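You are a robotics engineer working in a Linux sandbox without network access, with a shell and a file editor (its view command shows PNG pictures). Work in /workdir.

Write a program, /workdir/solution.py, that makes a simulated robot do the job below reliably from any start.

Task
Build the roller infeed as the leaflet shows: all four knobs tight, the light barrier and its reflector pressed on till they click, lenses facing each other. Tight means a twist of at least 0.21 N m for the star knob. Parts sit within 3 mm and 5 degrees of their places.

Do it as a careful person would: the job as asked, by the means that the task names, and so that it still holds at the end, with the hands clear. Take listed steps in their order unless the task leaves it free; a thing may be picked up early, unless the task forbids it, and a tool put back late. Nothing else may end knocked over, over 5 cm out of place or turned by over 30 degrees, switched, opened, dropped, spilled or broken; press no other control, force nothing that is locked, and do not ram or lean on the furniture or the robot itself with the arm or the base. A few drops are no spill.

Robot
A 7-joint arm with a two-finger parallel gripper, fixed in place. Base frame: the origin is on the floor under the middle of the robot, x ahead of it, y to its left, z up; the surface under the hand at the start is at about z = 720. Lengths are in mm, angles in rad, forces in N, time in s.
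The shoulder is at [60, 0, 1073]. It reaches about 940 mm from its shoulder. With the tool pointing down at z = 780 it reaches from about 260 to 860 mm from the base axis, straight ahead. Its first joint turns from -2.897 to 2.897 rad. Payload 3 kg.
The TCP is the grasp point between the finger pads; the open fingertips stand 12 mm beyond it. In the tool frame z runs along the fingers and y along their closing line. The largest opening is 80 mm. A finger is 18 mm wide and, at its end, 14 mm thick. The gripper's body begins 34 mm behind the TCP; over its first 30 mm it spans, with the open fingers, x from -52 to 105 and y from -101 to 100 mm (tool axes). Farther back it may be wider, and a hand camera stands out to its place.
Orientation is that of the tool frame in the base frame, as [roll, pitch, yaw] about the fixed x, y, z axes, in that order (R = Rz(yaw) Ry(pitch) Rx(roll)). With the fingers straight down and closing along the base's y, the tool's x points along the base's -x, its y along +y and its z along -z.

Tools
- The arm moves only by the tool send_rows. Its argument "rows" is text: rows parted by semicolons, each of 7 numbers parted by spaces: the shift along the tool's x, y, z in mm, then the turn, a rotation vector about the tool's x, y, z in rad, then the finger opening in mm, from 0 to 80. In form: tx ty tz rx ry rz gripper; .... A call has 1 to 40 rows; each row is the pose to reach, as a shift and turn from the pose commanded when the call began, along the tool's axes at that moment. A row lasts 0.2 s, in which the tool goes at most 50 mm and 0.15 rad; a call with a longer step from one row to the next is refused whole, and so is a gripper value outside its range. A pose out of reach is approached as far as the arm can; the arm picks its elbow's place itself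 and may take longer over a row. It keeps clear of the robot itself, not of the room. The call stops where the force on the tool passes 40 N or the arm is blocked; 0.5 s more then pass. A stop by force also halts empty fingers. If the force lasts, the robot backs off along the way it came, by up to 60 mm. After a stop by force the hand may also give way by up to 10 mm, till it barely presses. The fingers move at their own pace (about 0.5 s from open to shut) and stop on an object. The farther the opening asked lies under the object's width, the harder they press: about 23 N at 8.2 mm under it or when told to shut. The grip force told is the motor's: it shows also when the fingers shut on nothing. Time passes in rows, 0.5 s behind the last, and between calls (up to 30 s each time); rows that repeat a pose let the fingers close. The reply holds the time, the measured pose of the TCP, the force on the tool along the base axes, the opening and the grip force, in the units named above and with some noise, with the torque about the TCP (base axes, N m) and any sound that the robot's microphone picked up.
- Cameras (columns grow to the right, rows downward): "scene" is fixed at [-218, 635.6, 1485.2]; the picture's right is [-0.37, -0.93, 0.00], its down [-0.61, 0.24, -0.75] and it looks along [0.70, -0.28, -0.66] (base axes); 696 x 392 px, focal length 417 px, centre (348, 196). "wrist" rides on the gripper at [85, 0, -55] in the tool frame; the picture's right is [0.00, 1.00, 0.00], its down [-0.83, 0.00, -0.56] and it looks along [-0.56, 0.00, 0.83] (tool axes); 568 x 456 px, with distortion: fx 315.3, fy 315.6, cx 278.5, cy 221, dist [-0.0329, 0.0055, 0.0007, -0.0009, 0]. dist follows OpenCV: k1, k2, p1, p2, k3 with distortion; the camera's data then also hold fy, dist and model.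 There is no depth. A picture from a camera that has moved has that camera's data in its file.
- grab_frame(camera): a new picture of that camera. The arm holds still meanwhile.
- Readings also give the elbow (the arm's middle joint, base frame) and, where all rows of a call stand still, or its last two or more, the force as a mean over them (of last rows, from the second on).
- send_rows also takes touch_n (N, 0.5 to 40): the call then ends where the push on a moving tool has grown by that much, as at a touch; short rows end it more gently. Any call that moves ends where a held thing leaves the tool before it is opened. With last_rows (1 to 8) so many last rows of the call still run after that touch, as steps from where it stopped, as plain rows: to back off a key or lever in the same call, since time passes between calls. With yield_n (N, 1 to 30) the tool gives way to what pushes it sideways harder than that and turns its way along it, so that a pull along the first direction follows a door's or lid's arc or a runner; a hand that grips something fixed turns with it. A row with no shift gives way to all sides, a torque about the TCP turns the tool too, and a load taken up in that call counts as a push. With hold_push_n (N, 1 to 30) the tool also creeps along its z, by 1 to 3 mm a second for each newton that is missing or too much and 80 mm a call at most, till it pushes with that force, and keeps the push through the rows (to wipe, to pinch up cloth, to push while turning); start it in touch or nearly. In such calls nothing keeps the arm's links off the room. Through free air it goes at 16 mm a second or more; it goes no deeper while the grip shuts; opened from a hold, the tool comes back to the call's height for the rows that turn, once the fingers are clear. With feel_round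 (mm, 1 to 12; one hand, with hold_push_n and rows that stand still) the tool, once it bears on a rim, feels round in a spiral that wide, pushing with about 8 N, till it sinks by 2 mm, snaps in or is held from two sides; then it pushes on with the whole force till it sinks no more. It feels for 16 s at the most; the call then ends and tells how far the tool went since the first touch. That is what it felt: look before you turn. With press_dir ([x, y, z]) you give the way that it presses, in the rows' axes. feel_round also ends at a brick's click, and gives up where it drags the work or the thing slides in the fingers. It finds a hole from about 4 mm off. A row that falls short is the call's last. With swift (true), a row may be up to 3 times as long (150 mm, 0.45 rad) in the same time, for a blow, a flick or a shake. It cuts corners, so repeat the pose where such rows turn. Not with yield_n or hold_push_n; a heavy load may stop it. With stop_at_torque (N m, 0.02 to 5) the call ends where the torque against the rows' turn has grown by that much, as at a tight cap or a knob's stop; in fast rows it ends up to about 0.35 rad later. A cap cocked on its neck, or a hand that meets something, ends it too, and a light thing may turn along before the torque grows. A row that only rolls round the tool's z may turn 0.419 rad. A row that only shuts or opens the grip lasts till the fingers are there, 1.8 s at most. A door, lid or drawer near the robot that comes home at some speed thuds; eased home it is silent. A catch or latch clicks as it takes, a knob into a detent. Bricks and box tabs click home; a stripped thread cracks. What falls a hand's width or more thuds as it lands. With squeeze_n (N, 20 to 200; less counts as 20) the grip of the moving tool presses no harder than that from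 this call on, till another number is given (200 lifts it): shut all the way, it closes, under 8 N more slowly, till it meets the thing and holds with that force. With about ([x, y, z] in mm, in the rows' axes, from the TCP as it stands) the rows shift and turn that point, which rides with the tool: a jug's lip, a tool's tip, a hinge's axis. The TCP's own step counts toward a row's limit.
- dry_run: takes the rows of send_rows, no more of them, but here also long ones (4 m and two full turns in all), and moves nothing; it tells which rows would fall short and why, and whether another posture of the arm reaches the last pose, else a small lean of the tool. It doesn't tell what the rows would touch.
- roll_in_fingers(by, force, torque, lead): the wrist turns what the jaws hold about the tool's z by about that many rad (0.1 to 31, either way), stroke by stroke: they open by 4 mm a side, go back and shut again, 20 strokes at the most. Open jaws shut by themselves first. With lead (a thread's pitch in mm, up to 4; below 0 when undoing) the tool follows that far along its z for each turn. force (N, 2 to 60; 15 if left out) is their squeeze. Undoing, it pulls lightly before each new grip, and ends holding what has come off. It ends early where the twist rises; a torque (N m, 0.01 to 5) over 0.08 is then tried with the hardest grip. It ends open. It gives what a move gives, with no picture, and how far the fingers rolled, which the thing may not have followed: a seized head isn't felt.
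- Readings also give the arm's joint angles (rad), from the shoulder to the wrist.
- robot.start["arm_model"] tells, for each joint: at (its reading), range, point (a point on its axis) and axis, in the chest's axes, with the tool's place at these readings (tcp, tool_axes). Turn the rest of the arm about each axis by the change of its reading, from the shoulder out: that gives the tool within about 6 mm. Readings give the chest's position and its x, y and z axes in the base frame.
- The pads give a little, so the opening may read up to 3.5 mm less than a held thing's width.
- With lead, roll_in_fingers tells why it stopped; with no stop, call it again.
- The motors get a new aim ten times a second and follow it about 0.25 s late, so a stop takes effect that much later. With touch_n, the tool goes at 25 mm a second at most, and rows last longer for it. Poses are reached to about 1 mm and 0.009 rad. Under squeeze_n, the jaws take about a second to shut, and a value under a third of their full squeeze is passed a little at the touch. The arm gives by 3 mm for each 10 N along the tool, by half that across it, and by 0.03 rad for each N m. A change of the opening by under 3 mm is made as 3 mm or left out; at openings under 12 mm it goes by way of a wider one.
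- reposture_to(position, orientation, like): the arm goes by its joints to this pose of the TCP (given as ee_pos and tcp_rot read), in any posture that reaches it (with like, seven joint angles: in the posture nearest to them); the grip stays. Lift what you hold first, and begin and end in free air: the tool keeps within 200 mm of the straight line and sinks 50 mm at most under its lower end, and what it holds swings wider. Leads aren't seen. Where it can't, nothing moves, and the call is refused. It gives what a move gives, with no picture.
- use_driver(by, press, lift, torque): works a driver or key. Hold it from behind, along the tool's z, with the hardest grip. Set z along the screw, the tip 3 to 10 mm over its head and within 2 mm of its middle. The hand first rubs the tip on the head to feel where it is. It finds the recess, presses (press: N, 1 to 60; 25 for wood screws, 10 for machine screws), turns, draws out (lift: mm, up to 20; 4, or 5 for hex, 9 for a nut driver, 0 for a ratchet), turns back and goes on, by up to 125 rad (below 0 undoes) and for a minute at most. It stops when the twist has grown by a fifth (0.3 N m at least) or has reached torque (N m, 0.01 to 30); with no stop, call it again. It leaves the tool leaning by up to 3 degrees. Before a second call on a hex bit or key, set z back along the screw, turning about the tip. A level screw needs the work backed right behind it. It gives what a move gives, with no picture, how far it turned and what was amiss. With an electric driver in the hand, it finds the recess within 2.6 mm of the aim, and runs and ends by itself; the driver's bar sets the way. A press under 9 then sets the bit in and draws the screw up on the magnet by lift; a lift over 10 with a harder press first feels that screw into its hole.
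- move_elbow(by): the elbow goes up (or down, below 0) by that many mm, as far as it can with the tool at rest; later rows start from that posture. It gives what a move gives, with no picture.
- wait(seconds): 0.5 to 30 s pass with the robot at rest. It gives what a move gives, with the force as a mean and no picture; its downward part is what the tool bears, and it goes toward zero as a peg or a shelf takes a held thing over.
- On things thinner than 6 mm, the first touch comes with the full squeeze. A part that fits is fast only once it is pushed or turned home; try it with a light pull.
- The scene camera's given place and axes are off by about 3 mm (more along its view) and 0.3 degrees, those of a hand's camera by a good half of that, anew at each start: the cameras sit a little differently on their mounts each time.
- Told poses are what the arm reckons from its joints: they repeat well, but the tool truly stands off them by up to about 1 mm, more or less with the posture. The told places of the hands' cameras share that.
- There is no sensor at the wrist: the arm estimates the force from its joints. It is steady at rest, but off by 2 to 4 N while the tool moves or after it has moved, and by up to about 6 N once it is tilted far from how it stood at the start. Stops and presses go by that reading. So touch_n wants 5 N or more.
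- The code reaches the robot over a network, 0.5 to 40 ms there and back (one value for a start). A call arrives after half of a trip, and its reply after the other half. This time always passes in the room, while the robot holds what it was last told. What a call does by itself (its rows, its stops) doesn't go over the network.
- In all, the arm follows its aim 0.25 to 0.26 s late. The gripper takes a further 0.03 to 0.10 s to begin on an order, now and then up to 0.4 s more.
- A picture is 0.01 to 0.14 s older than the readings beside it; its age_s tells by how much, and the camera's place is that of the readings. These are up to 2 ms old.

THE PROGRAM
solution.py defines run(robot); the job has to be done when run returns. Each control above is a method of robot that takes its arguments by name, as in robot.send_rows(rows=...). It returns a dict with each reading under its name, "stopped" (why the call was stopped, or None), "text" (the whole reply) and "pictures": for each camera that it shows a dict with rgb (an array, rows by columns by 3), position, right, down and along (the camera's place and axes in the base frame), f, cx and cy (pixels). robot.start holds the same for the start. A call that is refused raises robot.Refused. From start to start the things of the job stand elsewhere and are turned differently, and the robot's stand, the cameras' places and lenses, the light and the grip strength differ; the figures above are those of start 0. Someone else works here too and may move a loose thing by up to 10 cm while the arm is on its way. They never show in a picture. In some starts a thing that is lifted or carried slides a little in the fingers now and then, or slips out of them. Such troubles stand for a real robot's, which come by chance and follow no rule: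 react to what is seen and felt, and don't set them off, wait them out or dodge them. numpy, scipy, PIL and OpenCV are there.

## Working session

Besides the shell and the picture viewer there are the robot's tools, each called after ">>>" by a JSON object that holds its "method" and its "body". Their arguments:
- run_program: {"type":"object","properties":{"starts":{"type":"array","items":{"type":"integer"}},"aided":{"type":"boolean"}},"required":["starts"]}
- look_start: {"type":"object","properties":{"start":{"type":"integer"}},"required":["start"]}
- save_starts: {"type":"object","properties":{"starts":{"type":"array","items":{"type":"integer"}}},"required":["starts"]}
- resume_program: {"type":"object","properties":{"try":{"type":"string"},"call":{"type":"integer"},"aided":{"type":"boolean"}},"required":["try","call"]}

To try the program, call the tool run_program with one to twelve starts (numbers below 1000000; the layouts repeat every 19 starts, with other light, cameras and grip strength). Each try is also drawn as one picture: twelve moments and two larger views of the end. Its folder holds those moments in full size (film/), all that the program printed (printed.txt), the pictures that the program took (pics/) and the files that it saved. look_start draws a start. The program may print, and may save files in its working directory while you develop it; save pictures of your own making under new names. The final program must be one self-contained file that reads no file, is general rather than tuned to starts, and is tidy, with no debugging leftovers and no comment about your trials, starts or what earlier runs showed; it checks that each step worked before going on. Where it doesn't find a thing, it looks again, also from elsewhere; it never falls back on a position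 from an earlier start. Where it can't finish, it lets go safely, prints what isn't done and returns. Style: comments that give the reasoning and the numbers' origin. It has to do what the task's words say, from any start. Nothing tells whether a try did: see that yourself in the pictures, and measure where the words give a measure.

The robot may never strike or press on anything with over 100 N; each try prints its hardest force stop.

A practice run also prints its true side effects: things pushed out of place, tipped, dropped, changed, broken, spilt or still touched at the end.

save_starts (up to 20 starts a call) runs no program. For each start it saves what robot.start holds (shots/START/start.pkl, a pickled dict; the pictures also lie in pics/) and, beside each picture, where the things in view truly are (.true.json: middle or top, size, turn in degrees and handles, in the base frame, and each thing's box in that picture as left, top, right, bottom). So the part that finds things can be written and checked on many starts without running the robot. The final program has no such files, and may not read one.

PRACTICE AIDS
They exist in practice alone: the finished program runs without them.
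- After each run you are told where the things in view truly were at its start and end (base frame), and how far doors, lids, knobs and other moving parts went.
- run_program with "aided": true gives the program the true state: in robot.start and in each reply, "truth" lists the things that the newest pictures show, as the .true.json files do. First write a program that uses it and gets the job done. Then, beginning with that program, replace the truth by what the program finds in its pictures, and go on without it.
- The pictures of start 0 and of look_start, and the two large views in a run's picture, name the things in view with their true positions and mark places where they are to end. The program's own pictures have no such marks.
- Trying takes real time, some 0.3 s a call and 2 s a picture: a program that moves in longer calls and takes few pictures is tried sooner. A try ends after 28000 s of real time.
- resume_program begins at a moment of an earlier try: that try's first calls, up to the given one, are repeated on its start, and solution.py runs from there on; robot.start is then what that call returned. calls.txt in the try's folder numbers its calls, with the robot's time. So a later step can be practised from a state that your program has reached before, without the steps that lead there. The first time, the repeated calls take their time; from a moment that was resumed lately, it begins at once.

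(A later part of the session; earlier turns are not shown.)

>>> {"method": "run_program", "body": {"starts": [131,132,133,134,135,136,137,138], "aided": true}}

```text
start 131: the program ran to its end; ended at 1996 s after 1168 calls; force stops 0; side effects: none; picture: runs/047_start131/film.png
truly, at the start (base frame, mm): roller frame middle [447.0, 403.0, 748.0], turned -49.0 degrees; roller middle [183.0, 351.0, 735.0], turned 136.0 degrees; roller middle [120.0, 444.0, 741.0], turned 51.0 degrees; roller middle [151.0, 482.0, 741.0], turned 51.0 degrees; roller middle [183.0, 521.0, 741.0], turned 51.0 degrees; roller middle [215.0, 560.0, 741.0], turned 51.0 degrees; roller middle [352.0, 719.0, 735.0], turned 175.0 degrees; guide rail middle [390.0, 200.0, 734.0], turned -44.0 degrees; guide rail middle [292.0, 222.0, 734.0], turned 133.0 degrees; end stop middle [618.0, 222.0, 753.0], turned 89.0 degrees; star knob middle [581.0, 50.0, 735.0], turned -3.0 degrees; star knob middle [532.0, 169.0, 735.0], turned 71.0 degrees; star knob middle [701.0, 144.0, 735.0], turned -73.0 degrees; star knob middle [498.0, -4.0, 735.0], turned 131.0 degrees; light barrier middle [782.0, 234.0, 730.0], turned -157.0 degrees; reflector middle [382.0, 66.0, 728.0], turned -46.0 degrees
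truly, at the end (base frame, mm): roller frame middle [447.0, 403.0, 748.0], turned -49.0 degrees; roller middle [421.0, 433.0, 757.0], turned 131.0 degrees; roller middle [482.0, 361.0, 757.0], turned -49.0 degrees; roller middle [451.0, 397.0, 757.0], turned -49.0 degrees; roller middle [390.0, 468.0, 757.0], turned -49.0 degrees; roller middle [359.0, 504.0, 757.0], turned -49.0 degrees; roller middle [514.0, 325.0, 757.0], turned 131.0 degrees; guide rail middle [477.0, 481.0, 780.0], turned -49.0 degrees; guide rail middle [365.0, 385.0, 780.0], turned 131.0 degrees; end stop middle [539.0, 296.0, 765.0], turned 131.0 degrees; star knob middle [408.0, 328.0, 791.0], turned -160.0 degrees; star knob middle [317.0, 434.0, 791.0], turned -73.0 degrees; star knob middle [432.0, 537.0, 791.0], turned 132.0 degrees; star knob middle [525.0, 429.0, 791.0], turned -138.0 degrees; light barrier middle [464.0, 262.0, 787.0], turned -49.0 degrees; reflector middle [584.0, 365.0, 787.0], turned -49.0 degrees
star knob: it isn't on its stud
star knob: it isn't on its stud
star knob: it isn't on its stud
reflector: 32 is not a number from 1 to 30
reflector: 32 is not a number from 1 to 30
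The roller infeed is built.
calls 1166 real 1668 sim 1996 {'grab': 109, 'send': 1224, 'repo': 12}

start 132: the program ran to its end; ended at 1784 s after 884 calls; force stops 0; side effects: none; picture: runs/047_start132/film.png
truly, at the start (base frame, mm): roller frame middle [577.0, 399.0, 748.0], turned -48.0 degrees; roller middle [243.0, 408.0, 741.0], turned 44.0 degrees; roller middle [278.0, 443.0, 741.0], turned 44.0 degrees; roller middle [314.0, 478.0, 741.0], turned 44.0 degrees; roller middle [350.0, 513.0, 741.0], turned 44.0 degrees; roller middle [386.0, 548.0, 741.0], turned 44.0 degrees; roller middle [425.0, 740.0, 735.0], turned -84.0 degrees; guide rail middle [460.0, 292.0, 734.0], turned -42.0 degrees; guide rail middle [421.0, 234.0, 734.0], turned 140.0 degrees; end stop middle [882.0, 271.0, 753.0], turned -155.0 degrees; star knob middle [641.0, 0.0, 735.0], turned -149.0 degrees; star knob middle [665.0, 85.0, 735.0], turned 93.0 degrees; star knob middle [761.0, 248.0, 735.0], turned 20.0 degrees; star knob middle [578.0, 172.0, 735.0], turned 16.0 degrees; light barrier middle [761.0, 146.0, 730.0], turned 112.0 degrees; reflector middle [782.0, 24.0, 728.0], turned -40.0 degrees
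truly, at the end (base frame, mm): roller frame middle [577.0, 399.0, 748.0], turned -48.0 degrees; roller middle [613.0, 358.0, 757.0], turned -48.0 degrees; roller middle [581.0, 393.0, 757.0], turned -48.0 degrees; roller middle [550.0, 428.0, 757.0], turned -48.0 degrees; roller middle [518.0, 463.0, 757.0], turned -48.0 degrees; roller middle [487.0, 498.0, 757.0], turned -48.0 degrees; roller middle [646.0, 323.0, 757.0], turned -48.0 degrees; guide rail middle [605.0, 478.0, 780.0], turned -48.0 degrees; guide rail middle [496.0, 379.0, 780.0], turned 132.0 degrees; end stop middle [671.0, 294.0, 765.0], turned 133.0 degrees; star knob middle [653.0, 427.0, 791.0], turned -177.0 degrees; star knob middle [559.0, 531.0, 791.0], turned -129.0 degrees; star knob middle [540.0, 323.0, 791.0], turned -176.0 degrees; star knob middle [445.0, 427.0, 791.0], turned -127.0 degrees; light barrier middle [597.0, 258.0, 787.0], turned -47.0 degrees; reflector middle [714.0, 365.0, 787.0], turned -48.0 degrees
roller: how it sits in the fingers can't be told
roller: how it sits in the fingers can't be told
light barrier: the part slipped out of the fingers
The roller infeed is built.
calls 884 real 1534 sim 1784 {'grab': 125, 'send': 986, 'repo': 11}

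start 133: the program ran to its end; ended at 1578 s after 777 calls; force stops 0; side effects: none; picture: runs/047_start133/film.png
truly, at the start (base frame, mm): roller frame middle [574.0, 394.0, 748.0], turned -45.0 degrees; roller middle [194.0, 463.0, 741.0], turned 44.0 degrees; roller middle [230.0, 498.0, 741.0], turned 44.0 degrees; roller middle [266.0, 533.0, 741.0], turned 44.0 degrees; roller middle [273.0, 319.0, 735.0], turned -135.0 degrees; roller middle [325.0, 616.0, 741.0], turned 44.0 degrees; roller middle [466.0, 728.0, 735.0], turned -12.0 degrees; guide rail middle [410.0, 357.0, 734.0], turned -48.0 degrees; guide rail middle [376.0, 304.0, 734.0], turned 138.0 degrees; end stop middle [878.0, 148.0, 753.0], turned 66.0 degrees; star knob middle [722.0, 63.0, 735.0], turned -27.0 degrees; star knob middle [784.0, 254.0, 735.0], turned 107.0 degrees; star knob middle [574.0, 104.0, 735.0], turned -34.0 degrees; star knob middle [735.0, 212.0, 735.0], turned 115.0 degrees; light barrier middle [638.0, 135.0, 730.0], turned -55.0 degrees; reflector middle [668.0, 12.0, 728.0], turned -135.0 degrees
truly, at the end (base frame, mm): roller frame middle [573.0, 394.0, 748.0], turned -45.0 degrees; roller middle [612.0, 356.0, 757.0], turned -45.0 degrees; roller middle [578.0, 388.0, 757.0], turned -45.0 degrees; roller middle [513.0, 456.0, 757.0], turned 135.0 degrees; roller middle [546.0, 422.0, 757.0], turned 135.0 degrees; roller middle [478.0, 488.0, 757.0], turned -45.0 degrees; roller middle [646.0, 322.0, 757.0], turned -45.0 degrees; guide rail middle [598.0, 474.0, 780.0], turned -45.0 degrees; guide rail middle [493.0, 370.0, 780.0], turned 135.0 degrees; end stop middle [673.0, 294.0, 765.0], turned 135.0 degrees; star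 knob middle [543.0, 317.0, 791.0], turned -28.0 degrees; star knob middle [549.0, 526.0, 791.0], turned 167.0 degrees; star knob middle [441.0, 416.0, 791.0], turned -121.0 degrees; star knob middle [649.0, 426.0, 791.0], turned -134.0 degrees; light barrier middle [601.0, 255.0, 787.0], turned -45.0 degrees; reflector middle [713.0, 367.0, 787.0], turned -45.0 degrees
roller: the part slipped out of the fingers
light barrier: it has turned in the fingers
The roller infeed is built.
calls 777 real 1338 sim 1578 {'grab': 102, 'send': 910, 'repo': 5}

start 134: the program ran to its end; ended at 1514 s after 736 calls; force stops 0; side effects: none; picture: runs/047_start134/film.png
truly, at the start (base frame, mm): roller frame middle [604.0, -27.0, 748.0], turned -91.0 degrees; roller middle [350.0, 249.0, 741.0], turned 2.0 degrees; roller middle [401.0, 227.0, 741.0], turned 3.0 degrees; roller middle [451.0, 229.0, 741.0], turned 3.0 degrees; roller middle [501.0, 232.0, 741.0], turned 3.0 degrees; roller middle [551.0, 234.0, 741.0], turned 3.0 degrees; roller middle [681.0, 223.0, 735.0], turned 8.0 degrees; guide rail middle [426.0, 20.0, 734.0], turned 96.0 degrees; guide rail middle [336.0, -56.0, 734.0], turned 93.0 degrees; end stop middle [706.0, -336.0, 753.0], turned 68.0 degrees; star knob middle [420.0, -198.0, 735.0], turned -80.0 degrees; star knob middle [344.0, -449.0, 735.0], turned 44.0 degrees; star knob middle [445.0, -432.0, 735.0], turned 116.0 degrees; star knob middle [666.0, -268.0, 735.0], turned -174.0 degrees; light barrier middle [524.0, -371.0, 730.0], turned 57.0 degrees; reflector middle [451.0, -344.0, 728.0], turned 136.0 degrees
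truly, at the end (base frame, mm): roller frame middle [604.0, -27.0, 748.0], turned -91.0 degrees; roller middle [602.0, -129.0, 757.0], turned -91.0 degrees; roller middle [603.0, -81.0, 757.0], turned -91.0 degrees; roller middle [604.0, -34.0, 757.0], turned -91.0 degrees; roller middle [605.0, 13.0, 757.0], turned -91.0 degrees; roller middle [606.0, 60.0, 757.0], turned -91.0 degrees; roller middle [608.0, 107.0, 757.0], turned 89.0 degrees; guide rail middle [679.0, 11.0, 780.0], turned -91.0 degrees; guide rail middle [531.0, 14.0, 780.0], turned 89.0 degrees; end stop middle [601.0, -168.0, 765.0], turned 89.0 degrees; star knob middle [528.0, 85.0, 791.0], turned 162.0 degrees; star knob middle [681.0, -61.0, 791.0], turned -67.0 degrees; star knob middle [682.0, 81.0, 791.0], turned -160.0 degrees; star knob middle [525.0, -56.0, 791.0], turned -178.0 degrees; light barrier middle [522.0, -143.0, 787.0], turned -91.0 degrees; reflector middle [680.0, -146.0, 787.0], turned -91.0 degrees
The roller infeed is built.
calls 736 real 1322 sim 1514 {'grab': 95, 'send': 904, 'repo': 7}

start 135: the program ran to its end; ended at 1503 s after 724 calls; force stops 0; side effects: none; picture: runs/047_start135/film.png
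truly, at the start (base frame, mm): roller frame middle [472.0, 436.0, 748.0], turned 133.0 degrees; roller middle [105.0, 411.0, 735.0], turned -132.0 degrees; roller middle [169.0, 525.0, 741.0], turned 40.0 degrees; roller middle [207.0, 557.0, 741.0], turned 40.0 degrees; roller middle [246.0, 589.0, 741.0], turned 40.0 degrees; roller middle [284.0, 621.0, 741.0], turned 40.0 degrees; roller middle [423.0, 748.0, 735.0], turned 36.0 degrees; guide rail middle [377.0, 345.0, 734.0], turned -47.0 degrees; guide rail middle [270.0, 299.0, 734.0], turned 121.0 degrees; end stop middle [706.0, 292.0, 753.0], turned -49.0 degrees; star knob middle [771.0, 232.0, 735.0], turned 26.0 degrees; star knob middle [564.0, 135.0, 735.0], turned 87.0 degrees; star knob middle [679.0, 112.0, 735.0], turned 0.0 degrees; star knob middle [424.0, 182.0, 735.0], turned -93.0 degrees; light barrier middle [699.0, 367.0, 730.0], turned 69.0 degrees; reflector middle [745.0, 166.0, 728.0], turned 38.0 degrees
truly, at the end (base frame, mm): roller frame middle [471.0, 435.0, 748.0], turned 133.0 degrees; roller middle [402.0, 509.0, 757.0], turned 133.0 degrees; roller middle [466.0, 440.0, 757.0], turned -47.0 degrees; roller middle [498.0, 406.0, 757.0], turned -47.0 degrees; roller middle [530.0, 372.0, 757.0], turned -47.0 degrees; roller middle [562.0, 338.0, 757.0], turned -47.0 degrees; roller middle [434.0, 475.0, 757.0], turned -47.0 degrees; guide rail middle [444.0, 355.0, 780.0], turned 133.0 degrees; guide rail middle [553.0, 456.0, 780.0], turned -47.0 degrees; end stop middle [375.0, 538.0, 765.0], turned -47.0 degrees; star knob middle [601.0, 406.0, 791.0], turned -136.0 degrees; star knob middle [489.0, 301.0, 791.0], turned -102.0 degrees; star knob middle [393.0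, 405.0, 791.0], turned -124.0 degrees; star knob middle [506.0, 509.0, 791.0], turned -126.0 degrees; light barrier middle [449.0, 575.0, 787.0], turned 133.0 degrees; reflector middle [333.0, 468.0, 787.0], turned 132.0 degrees
The roller infeed is built.
calls 724 real 1336 sim 1503 {'grab': 93, 'send': 929, 'repo': 4}

start 136: the program ran to its end; ended at 1519 s after 730 calls; force stops 0; side effects: none; picture: runs/047_start136/film.png
truly, at the start (base frame, mm): roller frame middle [491.0, 352.0, 748.0], turned -45.0 degrees; roller middle [118.0, 405.0, 741.0], turned 45.0 degrees; roller middle [153.0, 440.0, 741.0], turned 45.0 degrees; roller middle [189.0, 475.0, 741.0], turned 45.0 degrees; roller middle [225.0, 510.0, 741.0], turned 45.0 degrees; roller middle [260.0, 545.0, 741.0], turned 45.0 degrees; guide rail middle [324.0, 302.0, 734.0], turned 133.0 degrees; guide rail middle [323.0, 164.0, 734.0], turned -34.0 degrees; end stop middle [700.0, 198.0, 753.0], turned 39.0 degrees; star knob middle [635.0, -93.0, 735.0], turned 149.0 degrees; star knob middle [653.0, 91.0, 735.0], turned 178.0 degrees; star knob middle [665.0, 17.0, 735.0], turned -125.0 degrees; star knob middle [626.0, 178.0, 735.0], turned 128.0 degrees; light barrier middle [794.0, 136.0, 730.0], turned -126.0 degrees; reflector middle [796.0, 222.0, 728.0], turned 135.0 degrees; roller board middle [207.0, 493.0, 726.0], turned -45.0 degrees
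truly, at the end (base frame, mm): roller frame middle [490.0, 352.0, 748.0], turned -45.0 degrees; roller middle [562.0, 280.0, 757.0], turned -45.0 degrees; roller middle [528.0, 314.0, 757.0], turned -45.0 degrees; roller middle [495.0, 347.0, 757.0], turned -45.0 degrees; roller middle [461.0, 379.0, 757.0], turned -45.0 degrees; roller middle [395.0, 446.0, 757.0], turned -45.0 degrees; roller middle [428.0, 413.0, 757.0], turned -45.0 degrees; guide rail middle [514.0, 432.0, 780.0], turned -45.0 degrees; guide rail middle [410.0, 327.0, 780.0], turned 135.0 degrees; end stop middle [589.0, 252.0, 765.0], turned 135.0 degrees; star knob middle [565.0, 384.0, 791.0], turned -169.0 degrees; star knob middle [356.0, 375.0, 791.0], turned 174.0 degrees; star knob middle [457.0, 275.0, 791.0], turned -170.0 degrees; star knob middle [465.0, 484.0, 791.0], turned 145.0 degrees; light barrier middle [518.0, 213.0, 787.0], turned -45.0 degrees; reflector middle [629.0, 325.0, 787.0], turned -45.0 degrees
truly, parts that move: white sample box lid flap turns from 90 (shut) to 0 (open) degrees: 0 at the start, 0 to 0 on the way, 0 at the end; white sample box left lid wing turns from 90 (shut) to 0 (open) degrees: 0 at the start, 0 to 0 on the way, 0 at the end; white sample box right lid wing turns from 90 (shut) to 0 (open) degrees: 0 at the start, 0 to 0 on the way, 0 at the end
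end stop: it isn't where it was
The roller infeed is built.
calls 730 real 1324 sim 1519 {'grab': 92, 'send': 919, 'repo': 4}

start 137: the program ran to its end; ended at 2098 s after 1010 calls; force stops 0; side effects: none; picture: runs/047_start137/film.png
truly, at the start (base frame, mm): roller frame middle [434.0, 405.0, 748.0], turned -39.0 degrees; roller middle [103.0, 471.0, 741.0], turned 42.0 degrees; roller middle [140.0, 505.0, 741.0], turned 42.0 degrees; roller middle [177.0, 539.0, 741.0], turned 42.0 degrees; roller middle [214.0, 572.0, 741.0], turned 42.0 degrees; roller middle [251.0, 606.0, 741.0], turned 42.0 degrees; roller middle [288.0, 640.0, 741.0], turned 42.0 degrees; guide rail middle [290.0, 323.0, 734.0], turned -53.0 degrees; guide rail middle [235.0, 248.0, 734.0], turned 134.0 degrees; end stop middle [418.0, 55.0, 753.0], turned -147.0 degrees; star knob middle [517.0, -38.0, 735.0], turned -70.0 degrees; star knob middle [604.0, 128.0, 735.0], turned -133.0 degrees; star knob middle [709.0, 201.0, 735.0], turned -136.0 degrees; star knob middle [617.0, 281.0, 735.0], turned 50.0 degrees; light barrier middle [553.0, 67.0, 730.0], turned -29.0 degrees; reflector middle [427.0, 186.0, 728.0], turned 124.0 degrees
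truly, at the end (base frame, mm): roller frame middle [433.0, 405.0, 748.0], turned -39.0 degrees; roller middle [513.0, 341.0, 757.0], turned -39.0 degrees; roller middle [476.0, 370.0, 757.0], turned -39.0 degrees; roller middle [439.0, 400.0, 757.0], turned -39.0 degrees; roller middle [366.0, 459.0, 757.0], turned -39.0 degrees; roller middle [330.0, 489.0, 757.0], turned -39.0 degrees; roller middle [402.0, 429.0, 757.0], turned -39.0 degrees; guide rail middle [449.0, 487.0, 780.0], turned -39.0 degrees; guide rail middle [356.0, 372.0, 780.0], turned 141.0 degrees; end stop middle [544.0, 317.0, 765.0], turned -39.0 degrees; star knob middle [409.0, 324.0, 791.0], turned -92.0 degrees; star knob middle [505.0, 446.0, 791.0], turned 125.0 degrees; star knob middle [298.0, 413.0, 791.0], turned 180.0 degrees; star knob middle [395.0, 533.0, 791.0], turned -150.0 degrees; light barrier middle [557.0, 66.0, 730.0], turned -33.0 degrees; reflector middle [545.0, 258.0, 728.0], turned 105.0 degrees
star knob: the part slipped out of the fingers
reflector: the part slipped out of the fingers
reflector: the part slipped out of the fingers
reflector: the hand has no room to take it
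reflector: the hand has no room to take it
reflector: the hand has no room to take it
reflector: the hand has no room to take it
reflector: the hand has no room to take it
reflector: the hand has no room to take it
reflector: the hand has no room to take it
reflector: the hand has no room to take it
reflector: the hand has no room to take it
reflector: the hand has no room to take it
reflector: the hand has no room to take it
Stopped: no try with the reflector worked.
Not mounted: reflector, light barrier.
calls 1010 real 1602 sim 2098 {'grab': 136, 'send': 1098, 'repo': 13}

start 138: the program ran to its end; ended at 1615 s after 807 calls; force stops 0; side effects: none; picture: runs/047_start138/film.png
truly, at the start (base frame, mm): roller frame middle [451.0, 391.0, 748.0], turned -52.0 degrees; roller middle [71.0, 411.0, 735.0], turned 40.0 degrees; roller middle [153.0, 498.0, 741.0], turned 42.0 degrees; roller middle [190.0, 532.0, 741.0], turned 42.0 degrees; roller middle [227.0, 565.0, 741.0], turned 42.0 degrees; roller middle [264.0, 599.0, 741.0], turned 42.0 degrees; roller middle [350.0, 687.0, 738.0], turned -24.0 degrees; guide rail middle [304.0, 329.0, 734.0], turned -44.0 degrees; guide rail middle [254.0, 267.0, 734.0], turned 147.0 degrees; end stop middle [738.0, 260.0, 753.0], turned 27.0 degrees; star knob middle [472.0, 97.0, 735.0], turned 17.0 degrees; star knob middle [668.0, 65.0, 735.0], turned 27.0 degrees; star knob middle [418.0, 185.0, 735.0], turned 137.0 degrees; star knob middle [548.0, -16.0, 735.0], turned 44.0 degrees; light barrier middle [630.0, 247.0, 730.0], turned 77.0 degrees; reflector middle [586.0, 96.0, 728.0], turned -132.0 degrees
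truly, at the end (base frame, mm): roller frame middle [452.0, 391.0, 748.0], turned -51.0 degrees; roller middle [516.0, 311.0, 757.0], turned -51.0 degrees; roller middle [486.0, 349.0, 757.0], turned -51.0 degrees; roller middle [428.0, 422.0, 757.0], turned -51.0 degrees; roller middle [398.0, 459.0, 757.0], turned -51.0 degrees; roller middle [369.0, 496.0, 757.0], turned -51.0 degrees; roller middle [457.0, 386.0, 757.0], turned -51.0 degrees; guide rail middle [486.0, 468.0, 780.0], turned -51.0 degrees; guide rail middle [370.0, 376.0, 780.0], turned 129.0 degrees; end stop middle [540.0, 281.0, 765.0], turned -51.0 degrees; star knob middle [531.0, 414.0, 791.0], turned -163.0 degrees; star knob middle [413.0, 319.0, 791.0], turned 20.0 degrees; star knob middle [443.0, 525.0, 791.0], turned 178.0 degrees; star knob middle [323.0, 427.0, 791.0], turned -107.0 degrees; light barrier middle [464.0, 249.0, 787.0], turned -51.0 degrees; reflector middle [587.0, 348.0, 787.0], turned -51.0 degrees
star knob: stopped in row 17: the arm was blocked; the commanded pose is now the measured one
star knob: it found no way there; nothing moved
reflector: it isn't where it was
reflector: it has turned in the fingers
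The roller infeed is built.
calls 806 real 1404 sim 1615 {'grab': 107, 'send': 966, 'repo': 8}
```

```bash
cd /workdir; cat dev/lg.sh; grep -n "FILL" runs/047_start137/log.txt | tail -5; grep -n "FILL" runs/047_start131/log.txt | tail -7; grep -n "FILL" runs/047_start138/log.txt | tail -7
```

```text
#!/bin/bash
# lg.sh RUN from to [grep -v pattern]
f=$(ls -d /workdir/runs/$1*)/log.txt
awk -v a=${2:-0} -v b=${3:-99999} '$1>=a && $1<=b' $f | grep -Ev "${4:-  \. |travel| plan }" | sed -e 's/Fit//g' -e 's/  */ /g' -e 's/-0\. /0 /g' -e 's/ 0\. / 0 /g' -e 's/; the commanded pose now.*//' -e 's/star knob/knob/g' -e 's/-> None//' -e 's/the force on the tool changed by as much as was asked/touch/' | cut -d' ' -f2,5- | cut -c1-${W:-190}
306: 204  425  350 === FILL seat9 star knob
512: 360  690  675 === FILL seat10 star knob
681: 495  908  942 === FILL seat11 star knob
832: 612 1119 1209 === FILL seat12 star knob
985: 728 1282 1454 === FILL seat13 reflector
284: 194  406  337 === FILL seat8 guide rail
314: 212  430  364 === FILL seat9 star knob
652: 525  774  798 === FILL seat10 star knob
970: 793 1092 1228 === FILL seat11 star knob
1125: 914 1284 1489 === FILL seat12 star knob
1274:1029 1475 1741 === FILL seat13 reflector
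1394:1101 1598 1881 === FILL seat14 light barrier
279: 189  405  332 === FILL seat8 guide rail
309: 207  430  359 === FILL seat9 star knob
460: 324  644  621 === FILL seat10 star knob
615: 445  861  888 === FILL seat11 star knob
775: 567 1085 1154 === FILL seat12 star knob
925: 683 1264 1399 === FILL seat13 reflector
1074: 769 1360 1546 === FILL seat14 light barrier
```

```bash
cd /workdir; W=210 dev/lg.sh 047_start137 728 800 "travel|XXX" | head -120
```

```text
728 . send 6 [409.2, 325.5, 846.6] F [-0.6, -0.7, -0.1] Tz -0.23 gap 46.1 q3 0.05 
728 === FILL seat13 reflector
728 plan [[] seat13]  
728 plan [[reflector@[426.7 185.3 728.9]] seat13] -> [reflector@[426.7 185.3 728.9] Move(hold [ 0 8. 33.5 1.21 -1.21 1.21] w26 take 41.7 leave 41.7 goal [458.59 180.7 727.8 1.57 0.05 0.05] lean 0 stop)] 
728 plan [[reflector@[426.7 185.3 728.9]] seat13] -> [reflector@[426.7 185.3 728.9] Move(hold [ 0 8. 33.5 1.21 -1.21 1.21] w26 take 41.7 leave 41.7 goal [458.59 180.7 727.8 1.57 0.05 0.05] lean 0 stop)] 
729 . send 15 [411.9, 176.0, 833.1] F [-0.8, 0.8, 1.9] Tz 0.09 gap 46.1 q3 -0.21 
730 . send 3 [411.9, 176.1, 833.1] F [-1.3, 0.0, 2.3] Tz 0.1 gap 80.0 q3 -0.21 
731 confirm [reflector@[426.4 184.8 728.9] [v731]] -> True [(1.00/72) (1.00/71)]x13 moved [ 0.37 0 0.52 0 0 0 ] truth off [-0.6 -1.2 0.9] yaw 124.0 tilt 90
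731 read_marks [reflector@[426.4 184.8 728.9] v731]  turned [ 3.14 0 0 ]
731 plan [[reflector@[426.4 184.8 728.9]] seat13] -> [reflector@[426.4 184.8 728.9] Move(hold [ 0 -8. 33.5 -1.21 1.21 1.21] w26 take 41.7 leave 41.7 goal [458.67 180.71 727.8 -0.07 2.19 -2.19] lean 0 stop)] 
732 . send 3 [436.2, 192.5, 771.6] F [-0.2, -1.2, 3.3] Tz 0.0 gap 43.8 q3 -0.15 
733 confirm [reflector@[426.8 185.6 727.8] [v731 v733]] -> True [(0.95/186) (0.96/114)]x13 moved [-0.43 1.14 0.74 0 0 0 ] truth off [-0.2 -0.4 -0.2] yaw 124.0 tilt 90
734 . send 9 {'touch_n': 8} [437.2, 192.0, 735.6] F [-0.8, -0.7, 2.7] Tz 0.08 gap 40.8 q3 -0.06 
735 . send 3 {'squeeze_n': 200} [437.1, 192.0, 735.5] F [-0.7, -0.8, 2.8] Tz 0.07 gap 25.4 q3 -0.06 
736 . send 4 {'touch_n': 12} [437.3, 192.4, 750.1] F [-0.9, 1.1, 0.0] Tz -0.16 gap 25.4 q3 -0.08 
736 lift [14 Move(hold [ 0 -8. 33.5 -1.21 1.21 1.21] w26 take 41.7 leave 41.7 goal [458.67 180.71 727.8 -0.07 2.19 -2.19] lean 0 stop)] -> True 
737 . send 19 [461.3, 147.4, 759.2] F [-1.5, -0.4, 0.6] Tz 0.02 gap 25.4 q3 -0.46 
738 see_hold [v738]  [(0.95/114) (0.95/115)]x2 slid [-0.58 -0.32 -0.52 0 0. 0 ] truth off [-0.8 -1. 0 ] yaw 4.0 tilt 90
739 . send 3 {'touch_n': 15} [461.0, 147.8, 743.3] F [-1.3, -0.5, 3.0] Tz 0.06 gap 25.4 q3 -0.40 
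740 see_hold [v740]  [(0.86/115) (0.96/114)]x16 slid [ 0.2 0.36 0.29 0 0 0 ] truth off [-0.7 -0.4 -0.3] yaw 3.0 tilt 90
741 . send 2 {'touch_n': 15} [461.0, 147.8, 743.3] F [-1.3, -0.5, 2.9] Tz 0.08 gap 25.4 q3 -0.40 
742 . send 8 {'touch_n': 6} [461.0, 148.0, 735.9] F [0.4, -0.5, 4.5] Tz 0.12 gap 25.4 q3 -0.37 stopped in row 6: touch
742 lower [[458.67 180.71 727.8 -0.07 2.19 -2.19] 1.50]  off [-0.33 -0.51 0.22 0 0. 0 ]
743 . send 3 [461.0, 148.0, 735.9] F [0.5, -0.5, 4.1] Tz 0.13 gap 41.4 q3 -0.37 
744 . send 6 [460.2, 148.0, 770.5] F [-0.1, -0.4, 0.6] Tz -0.01 gap 41.4 q3 -0.50 
745 confirm [reflector@[460.3 159.5 727.8] [v745]] -> True [(1.00/115) (0.96/115)]x13 moved [-0.37 0 0.52 0 0. 0 ] truth off [-0.7 -0.5 -0.2] yaw 3.0 tilt 90
745 plan [[] seat13]  
745 plan [[reflector@[460.3 159.5 727.8]] seat13] -> [reflector@[460.3 159.5 727.8] Move(hold [ 0 -10.39 39.5 -1.58 -1.58 -0.91] w26 take 41.7 leave 41.7 goal [460. 160. 720. 0 0. 1.11] lean 60 stop)] 
745 plan [[reflector@[460.3 159.5 727.8]] seat13] -> [reflector@[460.3 159.5 727.8] Move(hold [ 0 -10.39 39.5 -1.58 -1.58 -0.91] w26 take 41.7 leave 41.7 goal [460. 160. 720. 0 0. 1.11] lean 60 stop)] 
746 . send 28 [460.6, 142.5, 831.4] F [-0.8, -1.4, 1.6] Tz 0.05 gap 41.4 q3 -0.15 
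747 . send 3 [460.6, 142.5, 831.4] F [-0.7, -1.4, 1.8] Tz 0.05 gap 80.0 q3 -0.15 
748 confirm [reflector@[460.4 160.4 727.8] [v748]] -> True [(1.00/71) (1.00/71)]x13 moved [-0.1 0 -0.86 0 0 0 ] truth off [-0.6 0.4 -0.2] yaw 3.0 tilt 90
748 read_marks [reflector@[460.4 160.4 727.8] v748]  turned [0. 0 0.]
748 plan [[reflector@[460.4 160.4 727.8]] seat13] -> [reflector@[460.4 160.4 727.8] Move(hold [ 0 -10.39 39.5 -1.58 -1.58 -0.91] w26 take 41.7 leave 41.7 goal [460. 160. 720. 0 0. 1.11] lean 60 stop)] 
749 . send 6 [462.3, 124.1, 767.9] F [-1.4, 0.4, 2.1] Tz -0.13 gap 41.9 q3 0.35 
750 confirm [reflector@[460.3 160.4 727.8] [v748 v750]] -> True [(1.00/168) (1.00/97)]x13 moved [ 0.05 -0.01 -0.08 0 0 0 ] truth off [-0.7 0.4 -0.2] yaw 3.0 tilt 90
751 . send 9 {'touch_n': 8} [461.7, 141.4, 737.7] F [0.2, 0.9, 1.3] Tz -0.01 gap 41.9 q3 0.38 
752 . send 3 {'squeeze_n': 200} [461.6, 141.4, 737.6] F [0.2, 0.9, 1.3] Tz 0.02 gap 25.1 q3 0.38 
753 . send 4 {'touch_n': 12} [461.4, 141.8, 751.2] F [-1.2, -0.1, -0.6] Tz -0.12 gap 25.1 q3 0.38 
753 lift [14 Move(hold [ 0 -10.39 39.5 -1.58 -1.58 -0.91] w26 take 41.7 leave 41.7 goal [460. 160. 720. 0 0. 1.11] lean 60 stop)] -> True 
754 . send 23 [467.9, 153.6, 779.1] F [-1.2, -0.1, 0.9] Tz -0.04 gap 0.0 q3 -0.07 stopped in row 19: the held thing left the tool; the commanded pose is now the measured one
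755 . send 6 {'touch_n': 15} [491.8, 139.3, 800.2] F [-1.7, 1.2, 0.8] Tz -0.08 gap 0.0 q3 -0.08 
756 . send 9 [416.3, 171.9, 933.4] F [-1.2, -1.3, 0.2] Tz 0.04 gap 0.0 q3 -0.03 
757 . send 3 [416.3, 171.9, 933.3] F [-1.2, -1.3, 0.2] Tz 0.02 gap 80.0 q3 -0.03 
759 . send 16 [457.1, 100.0, 933.7] F [-0.7, -0.2, 0.4] Tz 0.14 gap 80.0 q3 -0.22 
761 . send 21 [513.6, 184.5, 933.0] F [-0.6, -3.2, 0.9] Tz 0.02 gap 80.0 q3 -0.26 
762 confirm [light barrier@[552.7 66.6 729.8] [v758 v760 v762]] -> True [(0.92/156) (0.89/56)]x13 moved [ 0.07 0 -0.04 0 0 0 ] truth off [-0.3 -0.4 -0.2] yaw -29.0 tilt 90
762 review [[v758 v760 v762]]  1
762 find_missing [[v758 v760 v762] [[467.9 153.6 720. 0 0. 0 ] [480 480 72]]] -> True [(0.92/156) (0.52/154)]x6 missing []; last [('reflector@[474.1 218.5 732.8]', array([-1., -0., 0.]), 'truth off [-0.9 -0.5 -
762 search [[467.9 153.6 779.1]]  
762 plan [[] seat13]  
762 plan [[reflector@[474.1 218.5 732.8]] seat13] -> [reflector@[474.1 218.5 732.8] Move(hold [-5.8 0 35.05 2.49 0 1.91] w16 take 31.6 leave 31.6 goal [460.02 180.75 732.85 1.21 1.21 -1.21] lean 15 stop)] 
762 plan [[reflector@[474.1 218.5 732.8]] seat13] -> [reflector@[474.1 218.5 732.8] Move(hold [-5.8 0 35.05 2.49 0 1.91] w16 take 31.6 leave 31.6 goal [460.02 180.75 732.85 1.21 1.21 -1.21] lean 15 stop)] 
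763 . send 20 [473.5, 202.0, 836.5] F [0.0, -2.3, 1.3] Tz 0.05 gap 80.0 q3 -0.45 
764 . repo 1 [473.8, 201.0, 836.5] F [-0.7, -0.7, 2.0] Tz 0.05 gap 80.0 q3 -0.05 
765 confirm [reflector@[474.7 218.4 732.9] [v765]] -> True [(1.00/68) (1.00/68)]x13 moved [0 0.62 0.06 0 0. 0 ] truth off [-0.3 -0.6 -0.1] yaw 110.0 tilt 90
766 . send 28 [475.0, 221.3, 820.4] F [0.2, -2.1, 1.9] Tz 0.09 gap 80.0 q3 -0.35 
767 . repo 1 [475.3, 220.8, 820.2] F [-1.6, -1.2, 0.4] Tz 0.05 gap 80.0 q3 0.05 
769 . send 28 [474.0, 199.5, 817.3] F [-1.1, -0.6, 1.3] Tz 0.08 gap 80.0 q3 0.65 
770 . repo 1 [473.9, 199.1, 817.8] F [0.0, 0.4, 1.3] Tz -0.07 gap 80.0 q3 0.12 
772 . send 15 [455.5, 218.9, 817.7] F [-0.6, -1.7, 1.6] Tz 0.17 gap 80.0 q3 -0.37 
773 . repo 1 [455.2, 218.6, 817.9] F [0.1, -1.1, 2.5] Tz 0.07 gap 80.0 q3 -0.10 
774 read_marks [reflector@[474.7 218.4 732.9] v765]  turned [ 3.14 0 0 ]
774 plan [[reflector@[474.7 218.4 732.9]] seat13] -> [reflector@[474.7 218.4 732.9] Move(hold [-5.8 0 6.45 0 1.31 0 ] w16 take 31.6 leave 21.6 goal [519.97 79.25 732.85 -1.21 1.21 1.21] lean 15 stop)] 
775 . send 15 [475.3, 195.3, 772.9] F [-2.2, -0.7, 2.4] Tz 0.05 gap 31.7 q3 0.62 
776 confirm [reflector@[474.8 217.6 734.7] [v765 v776]] -> True [(1.00/165) (1.00/96)]x13 moved [-1.77 -0.15 -0.87 0 0 0 ] truth off [-0.2 -1.4 1.7] yaw 110.0 tilt 90
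777 . send 8 {'touch_n': 8} [475.0, 203.9, 739.9] F [0.2, -1.2, 4.1] Tz 0.07 gap 31.7 q3 0.48 
778 . send 3 {'squeeze_n': 200} [475.0, 204.0, 739.9] F [0.1, -1.3, 4.2] Tz 0.06 gap 15.8 q3 0.48 
779 . send 4 {'touch_n': 12} [475.0, 203.4, 754.4] F [-0.3, 0.1, -1.0] Tz -0.08 gap 15.8 q3 0.54 
779 lift [14 Move(hold [-5.8 0 6.45 0 1.31 0 ] w16 take 31.6 leave 21.6 goal [519.97 79.25 732.85 -1.21 1.21 1.21] lean 15 stop)] -> True 
780 . send 11 [519.4, 86.8, 761.9] F [0.0, 0.6, 0.8] Tz 0.08 gap 15.8 q3 0.64 
781 see_hold [v781]  [(0.95/38) (1.00/42)]x2 slid [ 0.3 -0.3 0.54 0 0.01 0 ] truth off [-0.2 -1.7 1. ] yaw 54.0 tilt 90
782 . send 3 {'touch_n': 15} [519.8, 86.8, 746.5] F [-0.5, -0.7, 1.3] Tz 0.06 gap 15.8 q3 0.59 
783 see_hold [v783]  [(0.92/39) (1.00/39)]x2 slid [-0.18 0.23 -0.2 0 0 0. ] truth off [0 -1.6 0.8] yaw 58.0 tilt 90
784 . send 2 {'touch_n': 15} [519.8, 86.7, 746.6] F [-0.5, -0.8, 1.3] Tz 0.03 gap 15.8 q3 0.59 
785 . send 8 {'touch_n': 6} [519.7, 86.6, 739.9] F [-1.4, -0.2, 3.0] Tz 0.16 gap 15.8 q3 0.57 stopped in row 5: touch
785 lower [[519.97 79.25 732.85 -1.21 1.21 1.21] 1.50]  off [-1.43 0.22 0.22 0 0 0 ]
786 . send 3 [519.7, 86.6, 739.8] F [-1.0, 0.0, 2.1] Tz 0.14 gap 21.8 q3 0.57 
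787 . send 6 [519.7, 77.3, 773.8] F [-0.1, -1.1, -0.3] Tz -0.08 gap 21.8 q3 0.70 
788 confirm [reflector@[519.8 101.8 732.9] [v788]] -> True [(1.00/95) (1.00/93)]x13 moved [0 0.22 1.84 0 0 0 ] truth off [-0.2 -0.2 -0.1] yaw 90.0 tilt 90
788 plan [[] seat13]  
788 plan [[reflector@[519.8 101.8 732.9]] seat13] -> [reflector@[519.8 101.8 732.9] Move(hold [-5.66 0 39.16 0 2.36 0 ] w16 take 31.6 leave 31.6 goal [520. 100. 720. 0 0. 3.14] lean 45 stop)] 
788 plan [[reflector@[519.8 101.8 732.9]] seat13] -> [reflector@[519.8 101.8 732.9] Move(hold [-5.66 0 39.16 0 2.36 0 ] w16 take 31.6 leave 31.6 goal [520. 100. 720. 0 0. 3.14] lean 45 stop)] 
789 . send 4 [519.5, 84.5, 836.9] F [0.1, -0.8, 0.9] Tz -0.2 gap 21.8 q3 0.60 
790 . repo 1 [519.3, 85.1, 836.4] F [0.1, -1.6, -0.2] Tz -0.01 gap 21.8 q3 -0.01 
791 . send 3 [519.3, 85.2, 836.4] F [0.0, -1.7, -0.2] Tz -0.04 gap 79.5 q3 -0.01 
792 confirm [reflector@[519.7 101.7 732.9] [v792]] -> True [(0.99/67) (0.99/67)]x13 moved [0 0.17 -0.12 0 0 0 ] truth off [-0.3 -0.3 -0.1] yaw 90.0 tilt 90
793 . send 3 [519.3, 81.8, 818.4] F [-0.1, -2.0, 1.6] Tz -0.13 gap 79.5 q3 0.13 
795 . send 28 [519.9, 102.9, 819.7] F [-0.5, -0.5, 1.6] Tz -0.06 gap 79.5 q3 -0.39 
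796 . repo 1 [520.8, 103.3, 819.9] F [0.7, -2.0, 1.4] Tz -0.04 gap 79.5 q3 0.06 
798 . send 40 [538.8, 101.2, 817.5] F [-2.1, -1.7, 1.3] Tz -0.01 gap 79.5 q3 0.82 
799 . send 1 [538.7, 101.3, 817.7] F [-1.7, -1.5, 2.2] Tz -0.01 gap 79.5 q3 0.82 
800 . repo 1 [539.3, 101.1, 817.7] F [-1.5, -0.8, 1.4] Tz -0.1 gap 79.5 q3 0.03 
```

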